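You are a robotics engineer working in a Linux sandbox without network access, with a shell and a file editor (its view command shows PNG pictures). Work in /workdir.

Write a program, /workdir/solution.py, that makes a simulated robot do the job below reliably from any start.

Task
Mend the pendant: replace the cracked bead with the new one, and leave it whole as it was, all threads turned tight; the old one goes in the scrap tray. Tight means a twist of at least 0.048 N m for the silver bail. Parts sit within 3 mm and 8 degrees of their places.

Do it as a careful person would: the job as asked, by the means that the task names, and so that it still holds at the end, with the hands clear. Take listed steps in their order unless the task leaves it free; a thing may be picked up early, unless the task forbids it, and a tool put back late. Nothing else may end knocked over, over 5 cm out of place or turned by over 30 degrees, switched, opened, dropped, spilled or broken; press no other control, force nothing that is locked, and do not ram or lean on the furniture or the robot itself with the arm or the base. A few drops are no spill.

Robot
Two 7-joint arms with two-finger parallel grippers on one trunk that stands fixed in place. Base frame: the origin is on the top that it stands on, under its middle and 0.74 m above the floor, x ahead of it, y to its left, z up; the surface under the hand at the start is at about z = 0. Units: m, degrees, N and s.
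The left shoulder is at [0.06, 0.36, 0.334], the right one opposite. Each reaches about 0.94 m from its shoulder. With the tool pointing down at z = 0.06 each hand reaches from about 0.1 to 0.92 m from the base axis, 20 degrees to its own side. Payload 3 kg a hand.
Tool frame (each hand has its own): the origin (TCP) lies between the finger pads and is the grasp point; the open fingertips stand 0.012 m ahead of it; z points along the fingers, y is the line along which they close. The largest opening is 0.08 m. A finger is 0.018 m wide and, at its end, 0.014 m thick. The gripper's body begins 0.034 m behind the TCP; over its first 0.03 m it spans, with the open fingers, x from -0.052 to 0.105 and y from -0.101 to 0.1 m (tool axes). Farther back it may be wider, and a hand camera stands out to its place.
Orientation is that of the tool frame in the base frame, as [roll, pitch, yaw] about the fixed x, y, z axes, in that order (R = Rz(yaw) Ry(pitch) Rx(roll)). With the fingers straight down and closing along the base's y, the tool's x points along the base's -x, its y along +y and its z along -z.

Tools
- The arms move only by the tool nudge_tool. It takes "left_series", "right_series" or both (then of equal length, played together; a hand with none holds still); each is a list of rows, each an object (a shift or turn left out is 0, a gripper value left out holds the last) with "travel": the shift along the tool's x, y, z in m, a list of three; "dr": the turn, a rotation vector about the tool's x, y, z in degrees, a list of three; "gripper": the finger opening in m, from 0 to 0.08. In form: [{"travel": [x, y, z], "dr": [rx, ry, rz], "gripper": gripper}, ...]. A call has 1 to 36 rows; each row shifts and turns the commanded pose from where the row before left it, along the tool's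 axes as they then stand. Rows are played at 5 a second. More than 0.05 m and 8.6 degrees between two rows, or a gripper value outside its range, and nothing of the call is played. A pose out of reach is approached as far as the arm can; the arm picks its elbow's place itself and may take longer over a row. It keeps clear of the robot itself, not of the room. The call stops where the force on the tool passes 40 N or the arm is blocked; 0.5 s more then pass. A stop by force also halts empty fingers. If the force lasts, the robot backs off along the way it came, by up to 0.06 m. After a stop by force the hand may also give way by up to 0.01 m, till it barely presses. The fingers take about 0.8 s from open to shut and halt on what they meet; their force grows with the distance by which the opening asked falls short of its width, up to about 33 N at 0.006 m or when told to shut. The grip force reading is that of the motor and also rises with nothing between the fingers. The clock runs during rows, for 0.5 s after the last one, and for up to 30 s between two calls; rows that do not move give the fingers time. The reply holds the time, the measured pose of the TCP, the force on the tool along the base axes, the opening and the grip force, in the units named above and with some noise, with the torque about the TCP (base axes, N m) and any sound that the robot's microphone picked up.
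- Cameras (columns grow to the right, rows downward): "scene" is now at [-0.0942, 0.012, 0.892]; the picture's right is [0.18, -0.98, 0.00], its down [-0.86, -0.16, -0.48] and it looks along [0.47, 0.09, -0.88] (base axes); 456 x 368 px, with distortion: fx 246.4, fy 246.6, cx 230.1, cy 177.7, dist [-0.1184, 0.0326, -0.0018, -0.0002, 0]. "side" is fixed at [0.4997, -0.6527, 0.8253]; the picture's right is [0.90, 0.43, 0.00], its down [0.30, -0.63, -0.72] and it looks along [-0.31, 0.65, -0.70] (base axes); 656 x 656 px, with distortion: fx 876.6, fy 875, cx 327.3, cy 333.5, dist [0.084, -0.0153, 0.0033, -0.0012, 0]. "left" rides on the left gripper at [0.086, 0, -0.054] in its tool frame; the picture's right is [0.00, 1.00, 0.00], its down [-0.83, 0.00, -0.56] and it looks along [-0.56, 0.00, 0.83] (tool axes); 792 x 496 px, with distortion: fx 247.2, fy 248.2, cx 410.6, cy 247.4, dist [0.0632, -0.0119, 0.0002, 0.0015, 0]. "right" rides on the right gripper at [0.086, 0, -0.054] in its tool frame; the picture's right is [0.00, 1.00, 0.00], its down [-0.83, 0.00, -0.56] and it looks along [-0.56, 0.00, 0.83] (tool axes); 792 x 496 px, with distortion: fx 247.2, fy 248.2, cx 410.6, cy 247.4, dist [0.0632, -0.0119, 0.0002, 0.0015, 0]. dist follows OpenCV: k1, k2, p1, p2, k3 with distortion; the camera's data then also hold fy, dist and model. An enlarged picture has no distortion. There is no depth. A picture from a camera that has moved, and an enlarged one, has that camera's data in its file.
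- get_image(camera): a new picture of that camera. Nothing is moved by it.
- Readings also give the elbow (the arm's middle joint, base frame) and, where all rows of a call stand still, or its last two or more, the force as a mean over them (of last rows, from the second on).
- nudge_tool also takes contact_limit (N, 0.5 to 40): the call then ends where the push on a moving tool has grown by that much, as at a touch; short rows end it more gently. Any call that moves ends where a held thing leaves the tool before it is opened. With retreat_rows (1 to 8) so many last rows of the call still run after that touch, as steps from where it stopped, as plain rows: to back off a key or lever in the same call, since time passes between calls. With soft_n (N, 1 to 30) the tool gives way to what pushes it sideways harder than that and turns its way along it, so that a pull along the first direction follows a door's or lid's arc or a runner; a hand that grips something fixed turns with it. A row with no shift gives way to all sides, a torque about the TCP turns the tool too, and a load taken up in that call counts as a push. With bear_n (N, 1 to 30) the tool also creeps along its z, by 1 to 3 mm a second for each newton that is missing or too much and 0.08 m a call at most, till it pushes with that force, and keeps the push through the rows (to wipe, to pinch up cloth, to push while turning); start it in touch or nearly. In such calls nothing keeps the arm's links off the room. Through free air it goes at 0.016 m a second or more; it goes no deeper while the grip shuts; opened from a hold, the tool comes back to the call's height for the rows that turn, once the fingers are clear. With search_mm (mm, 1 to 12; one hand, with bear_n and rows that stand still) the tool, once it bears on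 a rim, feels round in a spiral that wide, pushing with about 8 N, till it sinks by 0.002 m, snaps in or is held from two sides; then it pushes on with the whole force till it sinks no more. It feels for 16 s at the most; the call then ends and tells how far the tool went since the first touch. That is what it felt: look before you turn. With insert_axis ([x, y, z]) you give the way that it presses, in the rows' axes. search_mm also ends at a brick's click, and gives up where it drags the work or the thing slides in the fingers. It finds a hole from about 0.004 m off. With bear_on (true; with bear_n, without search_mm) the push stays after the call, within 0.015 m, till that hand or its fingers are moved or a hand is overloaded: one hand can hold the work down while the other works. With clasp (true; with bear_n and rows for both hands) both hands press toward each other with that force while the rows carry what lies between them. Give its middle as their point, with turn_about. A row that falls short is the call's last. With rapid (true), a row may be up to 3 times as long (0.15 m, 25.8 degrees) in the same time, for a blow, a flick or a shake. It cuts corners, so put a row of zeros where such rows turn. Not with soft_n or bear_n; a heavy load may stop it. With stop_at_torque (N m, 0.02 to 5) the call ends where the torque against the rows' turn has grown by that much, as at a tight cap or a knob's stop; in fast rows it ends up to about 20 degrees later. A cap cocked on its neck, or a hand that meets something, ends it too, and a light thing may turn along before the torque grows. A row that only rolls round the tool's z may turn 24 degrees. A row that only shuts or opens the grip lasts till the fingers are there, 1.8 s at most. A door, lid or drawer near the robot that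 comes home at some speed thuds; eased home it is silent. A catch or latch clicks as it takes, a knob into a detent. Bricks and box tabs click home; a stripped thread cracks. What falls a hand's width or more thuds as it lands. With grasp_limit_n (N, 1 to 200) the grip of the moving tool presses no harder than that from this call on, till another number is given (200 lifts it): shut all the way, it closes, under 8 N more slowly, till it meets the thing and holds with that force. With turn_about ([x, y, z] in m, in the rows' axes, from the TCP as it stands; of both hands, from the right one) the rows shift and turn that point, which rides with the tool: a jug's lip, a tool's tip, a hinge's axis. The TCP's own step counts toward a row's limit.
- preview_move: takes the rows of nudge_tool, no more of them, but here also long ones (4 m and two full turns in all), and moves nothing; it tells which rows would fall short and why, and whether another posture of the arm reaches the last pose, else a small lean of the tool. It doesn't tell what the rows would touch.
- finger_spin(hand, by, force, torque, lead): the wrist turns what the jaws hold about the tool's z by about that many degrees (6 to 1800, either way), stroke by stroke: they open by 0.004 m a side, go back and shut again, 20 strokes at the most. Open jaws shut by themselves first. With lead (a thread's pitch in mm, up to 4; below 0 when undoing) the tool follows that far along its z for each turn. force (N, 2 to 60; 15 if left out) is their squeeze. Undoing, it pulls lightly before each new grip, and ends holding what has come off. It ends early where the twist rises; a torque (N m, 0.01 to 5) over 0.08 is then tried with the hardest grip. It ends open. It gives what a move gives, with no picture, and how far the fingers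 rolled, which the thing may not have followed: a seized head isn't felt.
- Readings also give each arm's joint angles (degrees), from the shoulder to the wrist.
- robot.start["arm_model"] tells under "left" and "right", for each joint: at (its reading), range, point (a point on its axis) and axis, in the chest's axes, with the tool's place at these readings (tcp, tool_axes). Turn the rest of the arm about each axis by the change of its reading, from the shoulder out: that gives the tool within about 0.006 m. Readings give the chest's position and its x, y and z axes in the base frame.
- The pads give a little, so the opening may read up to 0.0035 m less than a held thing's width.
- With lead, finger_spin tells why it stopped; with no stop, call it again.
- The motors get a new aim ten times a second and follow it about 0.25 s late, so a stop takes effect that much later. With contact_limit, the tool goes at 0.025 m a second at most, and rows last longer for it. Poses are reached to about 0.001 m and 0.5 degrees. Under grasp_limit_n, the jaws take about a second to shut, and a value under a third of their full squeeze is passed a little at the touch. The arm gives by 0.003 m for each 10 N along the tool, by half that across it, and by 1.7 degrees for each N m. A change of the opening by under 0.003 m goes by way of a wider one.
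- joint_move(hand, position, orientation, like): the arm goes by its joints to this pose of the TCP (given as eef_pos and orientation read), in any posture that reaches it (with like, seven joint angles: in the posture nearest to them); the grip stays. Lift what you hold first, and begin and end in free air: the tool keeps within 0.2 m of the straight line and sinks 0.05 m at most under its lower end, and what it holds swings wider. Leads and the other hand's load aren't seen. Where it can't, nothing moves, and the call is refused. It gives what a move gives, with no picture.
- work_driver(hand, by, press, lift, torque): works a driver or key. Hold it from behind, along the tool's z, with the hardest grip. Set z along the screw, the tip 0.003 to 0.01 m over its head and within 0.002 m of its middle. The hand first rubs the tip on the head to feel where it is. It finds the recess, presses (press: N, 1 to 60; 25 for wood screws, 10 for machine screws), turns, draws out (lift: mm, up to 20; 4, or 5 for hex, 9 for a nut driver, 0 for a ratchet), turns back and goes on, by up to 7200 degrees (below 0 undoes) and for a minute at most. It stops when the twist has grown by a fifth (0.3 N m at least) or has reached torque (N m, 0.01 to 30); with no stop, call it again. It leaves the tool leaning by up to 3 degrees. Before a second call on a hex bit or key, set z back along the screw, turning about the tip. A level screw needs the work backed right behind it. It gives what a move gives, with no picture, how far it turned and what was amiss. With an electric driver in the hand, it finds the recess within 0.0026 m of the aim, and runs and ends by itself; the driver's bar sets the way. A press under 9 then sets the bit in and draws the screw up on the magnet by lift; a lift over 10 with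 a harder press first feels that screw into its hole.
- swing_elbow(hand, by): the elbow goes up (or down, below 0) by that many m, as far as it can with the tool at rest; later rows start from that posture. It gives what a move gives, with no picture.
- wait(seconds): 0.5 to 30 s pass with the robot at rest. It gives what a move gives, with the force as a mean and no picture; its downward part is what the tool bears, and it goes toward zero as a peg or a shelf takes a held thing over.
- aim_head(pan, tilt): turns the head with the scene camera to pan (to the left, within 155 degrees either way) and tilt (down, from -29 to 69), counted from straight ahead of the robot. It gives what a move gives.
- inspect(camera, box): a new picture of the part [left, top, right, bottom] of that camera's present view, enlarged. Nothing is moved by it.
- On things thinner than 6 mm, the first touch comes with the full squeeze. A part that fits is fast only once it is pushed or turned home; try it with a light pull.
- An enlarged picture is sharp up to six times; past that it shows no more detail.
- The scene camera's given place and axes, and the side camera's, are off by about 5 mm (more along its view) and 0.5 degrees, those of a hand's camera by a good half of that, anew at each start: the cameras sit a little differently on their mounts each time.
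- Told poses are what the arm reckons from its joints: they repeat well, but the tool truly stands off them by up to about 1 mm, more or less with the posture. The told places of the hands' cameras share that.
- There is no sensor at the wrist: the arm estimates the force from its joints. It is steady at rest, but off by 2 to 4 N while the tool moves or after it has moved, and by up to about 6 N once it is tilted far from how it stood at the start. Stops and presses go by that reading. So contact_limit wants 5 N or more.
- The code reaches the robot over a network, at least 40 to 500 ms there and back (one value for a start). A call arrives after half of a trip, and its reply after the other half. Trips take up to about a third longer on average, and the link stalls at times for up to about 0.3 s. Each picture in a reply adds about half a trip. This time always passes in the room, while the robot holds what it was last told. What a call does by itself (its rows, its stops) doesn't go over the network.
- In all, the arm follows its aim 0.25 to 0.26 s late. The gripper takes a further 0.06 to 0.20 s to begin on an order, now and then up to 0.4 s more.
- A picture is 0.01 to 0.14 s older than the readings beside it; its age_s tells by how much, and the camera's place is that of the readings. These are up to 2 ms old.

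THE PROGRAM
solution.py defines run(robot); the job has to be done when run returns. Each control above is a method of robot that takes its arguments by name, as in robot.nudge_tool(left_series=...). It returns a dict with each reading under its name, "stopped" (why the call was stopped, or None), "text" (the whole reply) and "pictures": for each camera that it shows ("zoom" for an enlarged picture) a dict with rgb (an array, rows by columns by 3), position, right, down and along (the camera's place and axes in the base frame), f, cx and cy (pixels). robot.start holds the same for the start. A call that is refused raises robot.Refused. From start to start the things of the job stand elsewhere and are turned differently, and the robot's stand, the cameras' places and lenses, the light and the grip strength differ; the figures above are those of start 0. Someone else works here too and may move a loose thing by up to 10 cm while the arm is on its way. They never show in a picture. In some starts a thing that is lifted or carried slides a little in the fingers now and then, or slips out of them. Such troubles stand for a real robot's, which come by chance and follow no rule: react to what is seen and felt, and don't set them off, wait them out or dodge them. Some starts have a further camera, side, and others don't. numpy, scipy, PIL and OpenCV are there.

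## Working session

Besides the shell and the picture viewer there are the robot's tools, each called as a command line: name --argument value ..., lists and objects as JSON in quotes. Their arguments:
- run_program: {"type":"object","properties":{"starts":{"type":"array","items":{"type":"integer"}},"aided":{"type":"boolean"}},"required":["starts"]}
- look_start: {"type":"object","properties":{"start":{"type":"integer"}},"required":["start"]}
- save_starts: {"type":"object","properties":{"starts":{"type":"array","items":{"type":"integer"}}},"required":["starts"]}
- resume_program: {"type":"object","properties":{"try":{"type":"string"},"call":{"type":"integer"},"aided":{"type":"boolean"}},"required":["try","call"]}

Start 0 reads:
time: 0.0
left_eef_pos: [0.5949, 0.2462, 0.357]
left_orientation: [-180.0, 0.0, 180.0]
left_contact_force: [0.0, 0.0, 0.0]
left_ft_torque: [0.0, 0.0, 0.0]
left_width: 0.08
left_grip_force: 0.0
left_joint angles: [7.7, -1.2, 4.3, 116.2, 0.1, 64.9, 11.9]
left_elbow: [0.134, 0.344, 0.6522]
right_eef_pos: [0.601, -0.2736, 0.4043]
right_orientation: [-180.0, 0.0, 180.0]
right_contact_force: [0.0, 0.0, 0.0]
right_ft_torque: [0.0, 0.0, 0.0]
right_width: 0.08
right_grip_force: 0.1
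right_joint angles: [5.1, -2.4, 4.0, 110.6, 0.2, 71.8, 9.0]
right_elbow: [0.1279, -0.3481, 0.6532]
chest position: [-0.0002, -0.0001, 0.3339]
chest axes: [[1.0, 0.0, 0.0], [0.0, 1.0, 0.0], [0.0, 0.0, 1.0]]
head pan, tilt: [10.3, 61.3]
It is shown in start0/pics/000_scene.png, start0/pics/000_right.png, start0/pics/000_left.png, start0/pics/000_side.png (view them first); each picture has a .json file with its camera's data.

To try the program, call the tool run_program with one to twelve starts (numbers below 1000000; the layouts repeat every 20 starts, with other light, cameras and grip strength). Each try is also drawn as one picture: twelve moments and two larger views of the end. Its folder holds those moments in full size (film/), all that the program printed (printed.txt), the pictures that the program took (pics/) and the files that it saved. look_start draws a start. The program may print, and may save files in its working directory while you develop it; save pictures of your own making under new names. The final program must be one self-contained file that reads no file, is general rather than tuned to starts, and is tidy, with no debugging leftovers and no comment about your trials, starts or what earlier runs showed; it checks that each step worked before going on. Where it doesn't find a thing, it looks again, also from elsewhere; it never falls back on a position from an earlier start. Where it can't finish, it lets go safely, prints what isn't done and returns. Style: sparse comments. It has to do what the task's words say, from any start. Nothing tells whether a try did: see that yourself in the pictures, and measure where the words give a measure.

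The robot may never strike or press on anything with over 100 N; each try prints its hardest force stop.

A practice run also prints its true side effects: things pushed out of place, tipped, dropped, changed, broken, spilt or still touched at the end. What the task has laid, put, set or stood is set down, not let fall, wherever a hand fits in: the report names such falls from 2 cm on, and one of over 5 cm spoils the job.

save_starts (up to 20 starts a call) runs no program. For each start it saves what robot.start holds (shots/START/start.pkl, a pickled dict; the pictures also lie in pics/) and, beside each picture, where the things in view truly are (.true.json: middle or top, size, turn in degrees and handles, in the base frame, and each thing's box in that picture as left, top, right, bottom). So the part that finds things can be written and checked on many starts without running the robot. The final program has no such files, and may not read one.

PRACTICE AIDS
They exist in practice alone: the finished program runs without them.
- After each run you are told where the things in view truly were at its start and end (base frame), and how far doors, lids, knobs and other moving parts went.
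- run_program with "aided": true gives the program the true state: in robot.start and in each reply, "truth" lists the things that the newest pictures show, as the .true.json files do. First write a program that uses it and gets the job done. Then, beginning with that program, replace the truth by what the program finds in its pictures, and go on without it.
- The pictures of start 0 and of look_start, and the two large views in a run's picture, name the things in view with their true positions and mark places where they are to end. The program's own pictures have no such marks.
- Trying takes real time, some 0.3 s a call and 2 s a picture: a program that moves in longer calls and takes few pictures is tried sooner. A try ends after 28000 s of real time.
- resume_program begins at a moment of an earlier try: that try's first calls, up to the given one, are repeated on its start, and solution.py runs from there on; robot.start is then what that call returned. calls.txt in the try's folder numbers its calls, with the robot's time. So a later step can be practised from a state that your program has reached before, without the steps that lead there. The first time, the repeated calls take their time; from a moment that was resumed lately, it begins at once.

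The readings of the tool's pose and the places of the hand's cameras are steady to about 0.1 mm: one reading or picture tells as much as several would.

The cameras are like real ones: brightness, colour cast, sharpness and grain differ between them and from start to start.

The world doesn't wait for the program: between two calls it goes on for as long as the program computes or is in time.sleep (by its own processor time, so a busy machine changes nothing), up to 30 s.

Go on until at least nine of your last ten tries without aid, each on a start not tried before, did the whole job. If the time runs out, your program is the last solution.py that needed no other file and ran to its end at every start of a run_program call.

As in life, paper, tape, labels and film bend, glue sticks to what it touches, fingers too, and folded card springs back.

```bash
cd /workdir; ls -laR . | head -50; cat start0/pics/*.json; nproc; python3 -c "import cv2, scipy, numpy; print(cv2.__version__, scipy.__version__, numpy.__version__)"
```

```text
.:
total 16
drwxr-xr-x  4 agent agent 4096 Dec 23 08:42 .
drwxr-xr-x 22 root  root  4096 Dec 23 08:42 ..
drwxr-xr-x  2 agent agent 4096 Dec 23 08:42 pics
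drwxr-xr-x  3 agent agent 4096 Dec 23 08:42 start0

./pics:
total 8
drwxr-xr-x 2 agent agent 4096 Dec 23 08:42 .
drwxr-xr-x 4 agent agent 4096 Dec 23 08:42 ..

./start0:
total 12
drwxr-xr-x 3 agent agent 4096 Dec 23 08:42 .
drwxr-xr-x 4 agent agent 4096 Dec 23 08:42 ..
drwxr-xr-x 2 agent agent 4096 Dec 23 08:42 pics

./start0/pics:
total 1740
drwxr-xr-x 2 agent agent   4096 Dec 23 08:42 .
drwxr-xr-x 3 agent agent   4096 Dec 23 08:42 ..
-rw-r--r-- 1 agent agent    271 Jan  1  1970 000_left.json
-rw-r--r-- 1 agent agent 453685 Jan  1  1970 000_left.png
-rw-r--r-- 1 agent agent    272 Jan  1  1970 000_right.json
-rw-r--r-- 1 agent agent 488166 Jan  1  1970 000_right.png
-rw-r--r-- 1 agent agent    276 Jan  1  1970 000_scene.json
-rw-r--r-- 1 agent agent 234882 Jan  1  1970 000_scene.png
-rw-r--r-- 1 agent agent    276 Jan  1  1970 000_side.json
-rw-r--r-- 1 agent agent 570105 Jan  1  1970 000_side.png
{"position": [0.5098, 0.2475, 0.4111], "right": [0.0012, 1.0, 0.001], "down": [0.8259, -0.0015, 0.5637], "along": [0.5637, 0.0001, -0.826], "f": 247.2, "cx": 410.6, "cy": 247.4, "fy": 248.2, "dist": [0.0632, -0.0119, 0.0002, 0.0015, 0], "model": "radial", "age_s": 0.014}{"position": [0.5146, -0.2743, 0.4589], "right": [0.0003, 1.0, 0.0008], "down": [0.826, -0.0007, 0.5637], "along": [0.5637, 0.0005, -0.826], "f": 247.2, "cx": 410.6, "cy": 247.4, "fy": 248.2, "dist": [0.0632, -0.0119, 0.0002, 0.0015, 0], "model": "radial", "age_s": 0.015}{"position": [-0.0942, 0.012, 0.892], "right": [0.1792, -0.9838, 0.0], "down": [-0.8629, -0.1572, -0.4803], "along": [0.4725, 0.086, -0.8771], "f": 246.4, "cx": 230.1, "cy": 177.7, "fy": 246.6, "dist": [-0.1184, 0.0326, -0.0018, -0.0002, 0], "model": "radial", "age_s": 0.033}{"position": [0.4997, -0.6527, 0.8253], "right": [0.9046, 0.4264, 0.0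], "down": [0.2977, -0.6317, -0.7158], "along": [-0.3052, 0.6474, -0.6983], "f": 876.6, "cx": 327.3, "cy": 333.5, "fy": 875.0, "dist": [0.084, -0.0153, 0.0033, -0.0012, 0], "model": "radial", "age_s": 0.033}2
4.12.0 1.16.1 2.3.5
```

View /workdir/start0/pics/000_scene.png

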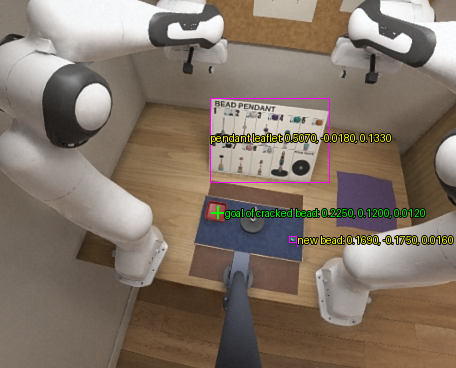

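View /workdir/start0/pics/000_right.png

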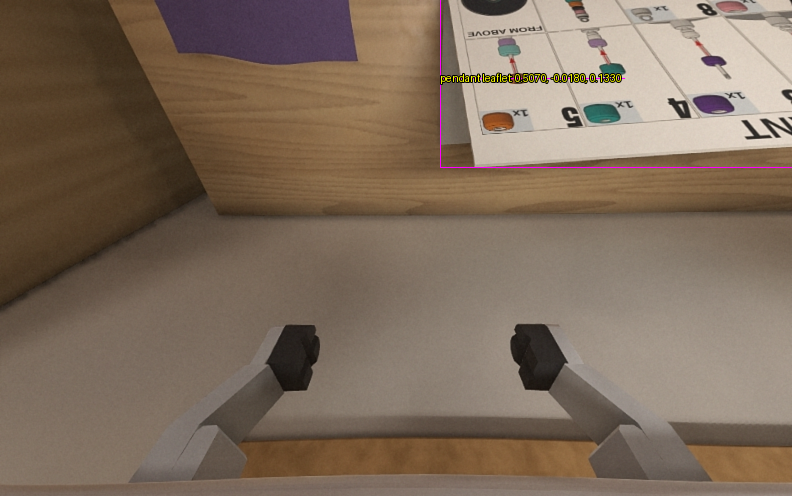

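View /workdir/start0/pics/000_left.png

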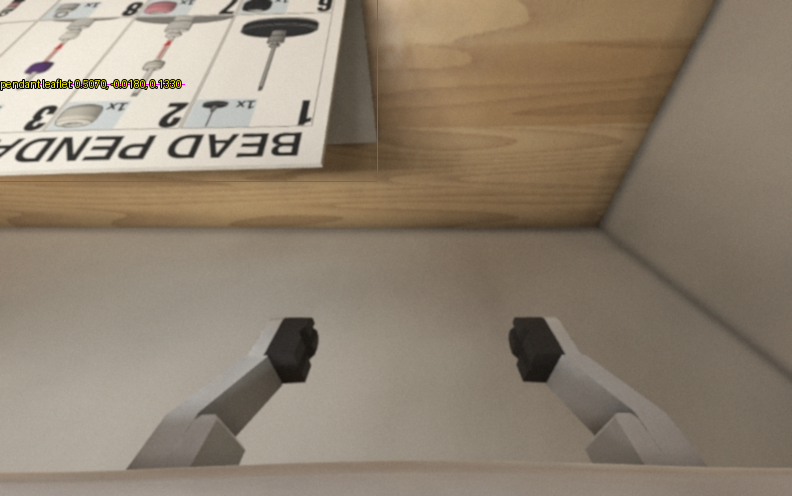

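View /workdir/start0/pics/000_side.png

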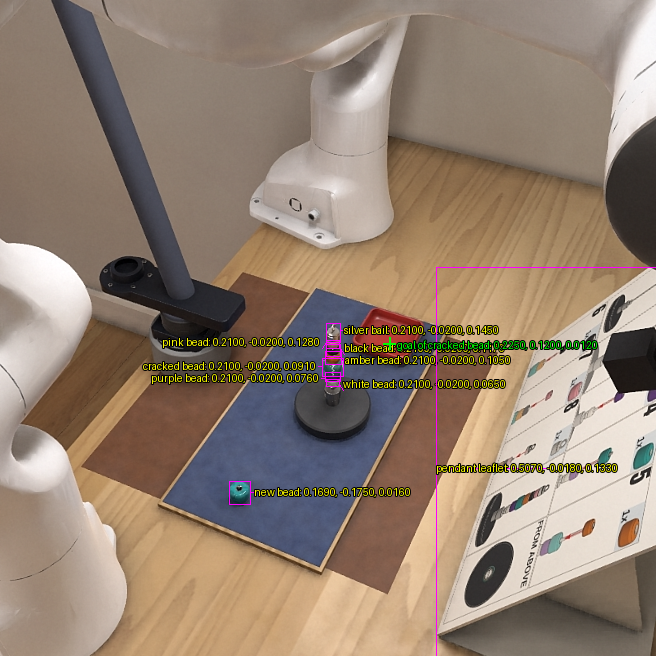

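save_starts --starts '[0,1,2,3,4,5,6,7,8,9,10,11,12,13,14,15,16,17,18,19]'

```text
shots/0: start.pkl, pics/000_scene.true.json, pics/000_right.true.json, pics/000_left.true.json, pics/000_side.true.json
shots/1: start.pkl, pics/000_scene.true.json, pics/000_right.true.json, pics/000_left.true.json, pics/000_side.true.json
shots/2: start.pkl, pics/000_scene.true.json, pics/000_right.true.json, pics/000_left.true.json, pics/000_side.true.json
shots/3: start.pkl, pics/000_scene.true.json, pics/000_right.true.json, pics/000_left.true.json, pics/000_side.true.json
shots/4: start.pkl, pics/000_scene.true.json, pics/000_right.true.json, pics/000_left.true.json, pics/000_side.true.json
shots/5: start.pkl, pics/000_scene.true.json, pics/000_right.true.json, pics/000_left.true.json, pics/000_side.true.json
shots/6: start.pkl, pics/000_scene.true.json, pics/000_right.true.json, pics/000_left.true.json, pics/000_side.true.json
shots/7: start.pkl, pics/000_scene.true.json, pics/000_right.true.json, pics/000_left.true.json, pics/000_side.true.json
shots/8: start.pkl, pics/000_scene.true.json, pics/000_right.true.json, pics/000_left.true.json, pics/000_side.true.json
shots/9: start.pkl, pics/000_scene.true.json, pics/000_right.true.json, pics/000_left.true.json, pics/000_side.true.json
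shots/10: start.pkl, pics/000_scene.true.json, pics/000_right.true.json, pics/000_left.true.json, pics/000_side.true.json
shots/11: start.pkl, pics/000_scene.true.json, pics/000_right.true.json, pics/000_left.true.json, pics/000_side.true.json
shots/12: start.pkl, pics/000_scene.true.json, pics/000_right.true.json, pics/000_left.true.json, pics/000_side.true.json
shots/13: start.pkl, pics/000_scene.true.json, pics/000_right.true.json, pics/000_left.true.json, pics/000_side.true.json
shots/14: start.pkl, pics/000_scene.true.json, pics/000_right.true.json, pics/000_left.true.json, pics/000_side.true.json
shots/15: start.pkl, pics/000_scene.true.json, pics/000_right.true.json, pics/000_left.true.json, pics/000_side.true.json
shots/16: start.pkl, pics/000_scene.true.json, pics/000_right.true.json, pics/000_left.true.json, pics/000_side.true.json
shots/17: start.pkl, pics/000_scene.true.json, pics/000_right.true.json, pics/000_left.true.json, pics/000_side.true.json
shots/18: start.pkl, pics/000_scene.true.json, pics/000_right.true.json, pics/000_left.true.json, pics/000_side.true.json
shots/19: start.pkl, pics/000_scene.true.json, pics/000_right.true.json, pics/000_left.true.json, pics/000_side.true.json
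```

```bash
cd /workdir; ls -R shots/0 shots/1; cat shots/0/pics/000_side.true.json; echo; cat shots/0/pics/000_scene.true.json; python3 -c "
import pickle
s=pickle.load(open('shots/0/start.pkl','rb'))
for k,v in s.items():
    if k=='pictures':
        for c,p in v.items(): print(c,{a:(b if a!='rgb' else b.shape) for a,b in p.items()})
    else: print(repr(k),v)
"
```

```text
shots/0:
pics
start.pkl

shots/0/pics:
000_left.json
000_left.png
000_left.true.json
000_right.json
000_right.png
000_right.true.json
000_scene.json
000_scene.png
000_scene.true.json
000_side.json
000_side.png
000_side.true.json

shots/1:
pics
start.pkl

shots/1/pics:
000_left.json
000_left.png
000_left.true.json
000_right.json
000_right.png
000_right.true.json
000_scene.json
000_scene.png
000_scene.true.json
000_side.json
000_side.png
000_side.true.json
{"time_s": 0.0, "things": [{"name": "white bead", "centre": [0.21, -0.02, 0.065], "size": [0.014, 0.013, 0.01], "yaw": -90.0, "tilt": 0, "foot_top_z": [0.06, 0.07], "box": [326, 379, 339, 386]}, {"name": "purple bead", "centre": [0.21, -0.02, 0.076], "size": [0.018, 0.017, 0.013], "yaw": -90.0, "tilt": 0, "foot_top_z": [0.07, 0.083], "box": [325, 372, 340, 381]}, {"name": "new bead", "centre": [0.169, -0.175, 0.016], "size": [0.022, 0.021, 0.016], "yaw": 171.0, "tilt": 0, "foot_top_z": [0.008, 0.024], "box": [229, 481, 250, 504]}, {"name": "amber bead", "centre": [0.21, -0.02, 0.105], "size": [0.018, 0.017, 0.013], "yaw": -90.0, "tilt": 0, "foot_top_z": [0.099, 0.112], "box": [325, 351, 341, 364]}, {"name": "black bead", "centre": [0.21, -0.02, 0.117], "size": [0.016, 0.015, 0.011], "yaw": -90.0, "tilt": 0, "foot_top_z": [0.112, 0.123], "box": [326, 344, 340, 356]}, {"name": "pink bead", "centre": [0.21, -0.02, 0.128], "size": [0.014, 0.013, 0.01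], "yaw": -90.0, "tilt": 0, "foot_top_z": [0.123, 0.133], "box": [326, 340, 339, 348]}, {"name": "silver bail", "centre": [0.21, -0.02, 0.145], "size": [0.015, 0.014, 0.023], "yaw": -90.0, "tilt": 0, "foot_top_z": [0.134, 0.157], "box": [326, 323, 340, 342]}, {"name": "cracked bead", "centre": [0.21, -0.02, 0.091], "size": [0.022, 0.021, 0.016], "yaw": -90.0, "tilt": 0, "foot_top_z": [0.083, 0.099], "box": [322, 358, 343, 376]}, {"name": "scrap tray", "top": [0.225, 0.12, 0.012], "size": [0.066, 0.066], "yaw": 90.0}, {"name": "pendant leaflet", "centre": [0.507, -0.018, 0.133], "size": [0.42, 0.193, 0.265], "yaw": -88.0, "tilt": 0, "foot_top_z": [0.0, 0.265], "box": [436, 267, 667, 674]}]}
{"time_s": 0.0, "things": [{"name": "white bead", "centre": [0.21, -0.02, 0.065], "size": [0.014, 0.013, 0.01], "yaw": -90.0, "tilt": 0, "foot_top_z": [0.06, 0.07]}, {"name": "purple bead", "centre": [0.21, -0.02, 0.076], "size": [0.018, 0.017, 0.013], "yaw": -90.0, "tilt": 0, "foot_top_z": [0.07, 0.083]}, {"name": "new bead", "centre": [0.169, -0.175, 0.016], "size": [0.022, 0.021, 0.016], "yaw": 171.0, "tilt": 0, "foot_top_z": [0.008, 0.024], "box": [289, 236, 296, 242]}, {"name": "amber bead", "centre": [0.21, -0.02, 0.105], "size": [0.018, 0.017, 0.013], "yaw": -90.0, "tilt": 0, "foot_top_z": [0.099, 0.112]}, {"name": "black bead", "centre": [0.21, -0.02, 0.117], "size": [0.016, 0.015, 0.011], "yaw": -90.0, "tilt": 0, "foot_top_z": [0.112, 0.123]}, {"name": "pink bead", "centre": [0.21, -0.02, 0.128], "size": [0.014, 0.013, 0.01], "yaw": -90.0, "tilt": 0, "foot_top_z": [0.123, 0.133]}, {"name": "silver bail", "centre": [0.21, -0.02, 0.145], "size": [0.015, 0.014, 0.023], "yaw": -90.0, "tilt": 0, "foot_top_z": [0.134, 0.157]}, {"name": "cracked bead", "centre": [0.21, -0.02, 0.091],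 "size": [0.022, 0.021, 0.016], "yaw": -90.0, "tilt": 0, "foot_top_z": [0.083, 0.099]}, {"name": "scrap tray", "top": [0.225, 0.12, 0.012], "size": [0.066, 0.066], "yaw": 90.0}, {"name": "pendant leaflet", "centre": [0.507, -0.018, 0.133], "size": [0.42, 0.193, 0.265], "yaw": -88.0, "tilt": 0, "foot_top_z": [0.0, 0.265], "box": [210, 98, 329, 182]}]}'stopped' None
'text' time: 0.0
left_eef_pos: [0.5949, 0.2462, 0.357]
left_orientation: [-180.0, 0.0, 180.0]
left_contact_force: [0.0, 0.0, 0.0]
left_ft_torque: [0.0, 0.0, 0.0]
left_width: 0.08
left_grip_force: 0.0
left_joint angles: [7.7, -1.2, 4.3, 116.2, 0.1, 64.9, 11.9]
left_elbow: [0.134, 0.344, 0.6522]
right_eef_pos: [0.601, -0.2736, 0.4043]
right_orientation: [-180.0, 0.0, 180.0]
right_contact_force: [0.0, 0.0, 0.0]
right_ft_torque: [0.0, 0.0, 0.0]
right_width: 0.08
right_grip_force: 0.1
right_joint angles: [5.1, -2.4, 4.0, 110.6, 0.2, 71.8, 9.0]
right_elbow: [0.1279, -0.3481, 0.6532]
chest position: [-0.0002, -0.0001, 0.3339]
chest axes: [[1.0, 0.0, 0.0], [0.0, 1.0, 0.0], [0.0, 0.0, 1.0]]
head pan, tilt: [10.3, 61.3]
'time' 0.0
'left_eef_pos' [0.5949, 0.2462, 0.357]
'left_orientation' [-180.0, 0.0, 180.0]
'left_contact_force' [0.0, 0.0, 0.0]
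'left_ft_torque' [0.0, 0.0, 0.0]
'left_width' 0.08
'left_grip_force' 0.0
'left_joint angles' [7.7, -1.2, 4.3, 116.2, 0.1, 64.9, 11.9]
'left_elbow' [0.134, 0.344, 0.6522]
'right_eef_pos' [0.601, -0.2736, 0.4043]
'right_orientation' [-180.0, 0.0, 180.0]
'right_contact_force' [0.0, 0.0, 0.0]
'right_ft_torque' [0.0, 0.0, 0.0]
'right_width' 0.08
'right_grip_force' 0.1
'right_joint angles' [5.1, -2.4, 4.0, 110.6, 0.2, 71.8, 9.0]
'right_elbow' [0.1279, -0.3481, 0.6532]
'chest position' [-0.0002, -0.0001, 0.3339]
'chest axes' [[1.0, 0.0, 0.0], [0.0, 1.0, 0.0], [0.0, 0.0, 1.0]]
'head pan, tilt' [10.3, 61.3]
scene {'position': array([-0.0942,  0.012 ,  0.892 ]), 'right': array([ 0.1792, -0.9838,  0.    ]), 'down': array([-0.8629, -0.1572, -0.4803]), 'along': array([ 0.4725,  0.086 , -0.8771]), 'f': 246.4, 'cx': 230.1, 'cy': 177.7, 'fy': 246.6, 'dist': array([-0.1184,  0.0326, -0.0018, -0.0002,  0.    ]), 'model': 'radial', 'age_s': 0.033, 'rgb': (368, 456, 3)}
right {'position': array([ 0.5146, -0.2743,  0.4589]), 'right': array([3.e-04, 1.e+00, 8.e-04]), 'down': array([ 8.260e-01, -7.000e-04,  5.637e-01]), 'along': array([ 5.637e-01,  5.000e-04, -8.260e-01]), 'f': 247.2, 'cx': 410.6, 'cy': 247.4, 'fy': 248.2, 'dist': array([ 0.0632, -0.0119,  0.0002,  0.0015,  0.    ]), 'model': 'radial', 'age_s': 0.015, 'rgb': (496, 792, 3)}
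left {'position': array([0.5098, 0.2475, 0.4111]), 'right': array([0.0012, 1.    , 0.001 ]), 'down': array([ 0.8259, -0.0015,  0.5637]), 'along': array([ 5.637e-01,  1.000e-04, -8.260e-01]), 'f': 247.2, 'cx': 410.6, 'cy': 247.4, 'fy': 248.2, 'dist': array([ 0.0632, -0.0119,  0.0002,  0.0015,  0.    ]), 'model': 'radial', 'age_s': 0.014, 'rgb': (496, 792, 3)}
side {'position': array([ 0.4997, -0.6527,  0.8253]), 'right': array([0.9046, 0.4264, 0.    ]), 'down': array([ 0.2977, -0.6317, -0.7158]), 'along': array([-0.3052,  0.6474, -0.6983]), 'f': 876.6, 'cx': 327.3, 'cy': 333.5, 'fy': 875.0, 'dist': array([ 0.084 , -0.0153,  0.0033, -0.0012,  0.    ]), 'model': 'radial', 'age_s': 0.033, 'rgb': (656, 656, 3)}
'arm_model' {'left': {'at': [7.66, -1.16, 4.34, 116.19, 0.09, 64.94, 11.92], 'range': [[-164.0, 164.0], [-99.0, 99.0], [-164.0, 164.0], [6.0, 174.0], [-164.0, 164.0], [-33.0, 179.0], [-209.0, 119.0]], 'point': [[0.06, 0.36, 0.0], [0.06, 0.36, 0.0], [0.0537, 0.3609, 0.316], [0.1343, 0.3437, 0.3176], [0.5088, 0.2643, 0.2299], [0.5088, 0.2643, 0.2299], [0.595, 0.246, 0.1229]], 'axis': [[0.0, 0.0, -1.0], [0.1332, 0.9911, 0.0], [0.0201, -0.0027, -0.9998], [0.2078, 0.9782, 0.0015], [-0.8864, 0.1877, 0.4232], [0.2072, 0.9783, 0.0001], [-0.0004, -0.0001, 1.0]], 'slides': [False, False, False, False, False, False, False], 'tcp': [0.595, 0.2461, 0.0229], 'tool_axes': [[-1.0, 0.0007, -0.0004], [0.0007, 1.0, 0.0001], [0.0004, 0.0001, -1.0]]}, 'right': {'at': [5.05, -2.37, 3.97, 110.61, 0.17, 71.77, 8.96], 'range': [[-164.0, 164.0], [-99.0, 99.0], [-164.0, 164.0], [6.0, 174.0], [-164.0, 164.0], [-33.0, 179.0], [-209.0, 119.0]], 'point': [[0.06, -0.36, 0.0], [0.06, -0.36, 0.0], [0.047, -0.3612, 0.3158], [0.1284, -0.3482, 0.3192], [0.5141, -0.2871, 0.2774], [0.5141, -0.2871, 0.2774],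 [0.601, -0.2734, 0.1704]], 'axis': [[0.0, 0.0, 1.0], [-0.0881, 0.9961, 0.0], [-0.0413, -0.0036, 0.9991], [-0.1567, 0.9876, -0.0029], [0.9382, 0.148, -0.3129], [-0.1558, 0.9878, -0.0001], [0.0, -0.0001, -1.0]], 'slides': [False, False, False, False, False, False, False], 'tcp': [0.601, -0.2735, 0.0704], 'tool_axes': [[-1.0, 0.0, 0.0], [0.0, 1.0, -0.0001], [0.0, -0.0001, -1.0]]}}
```

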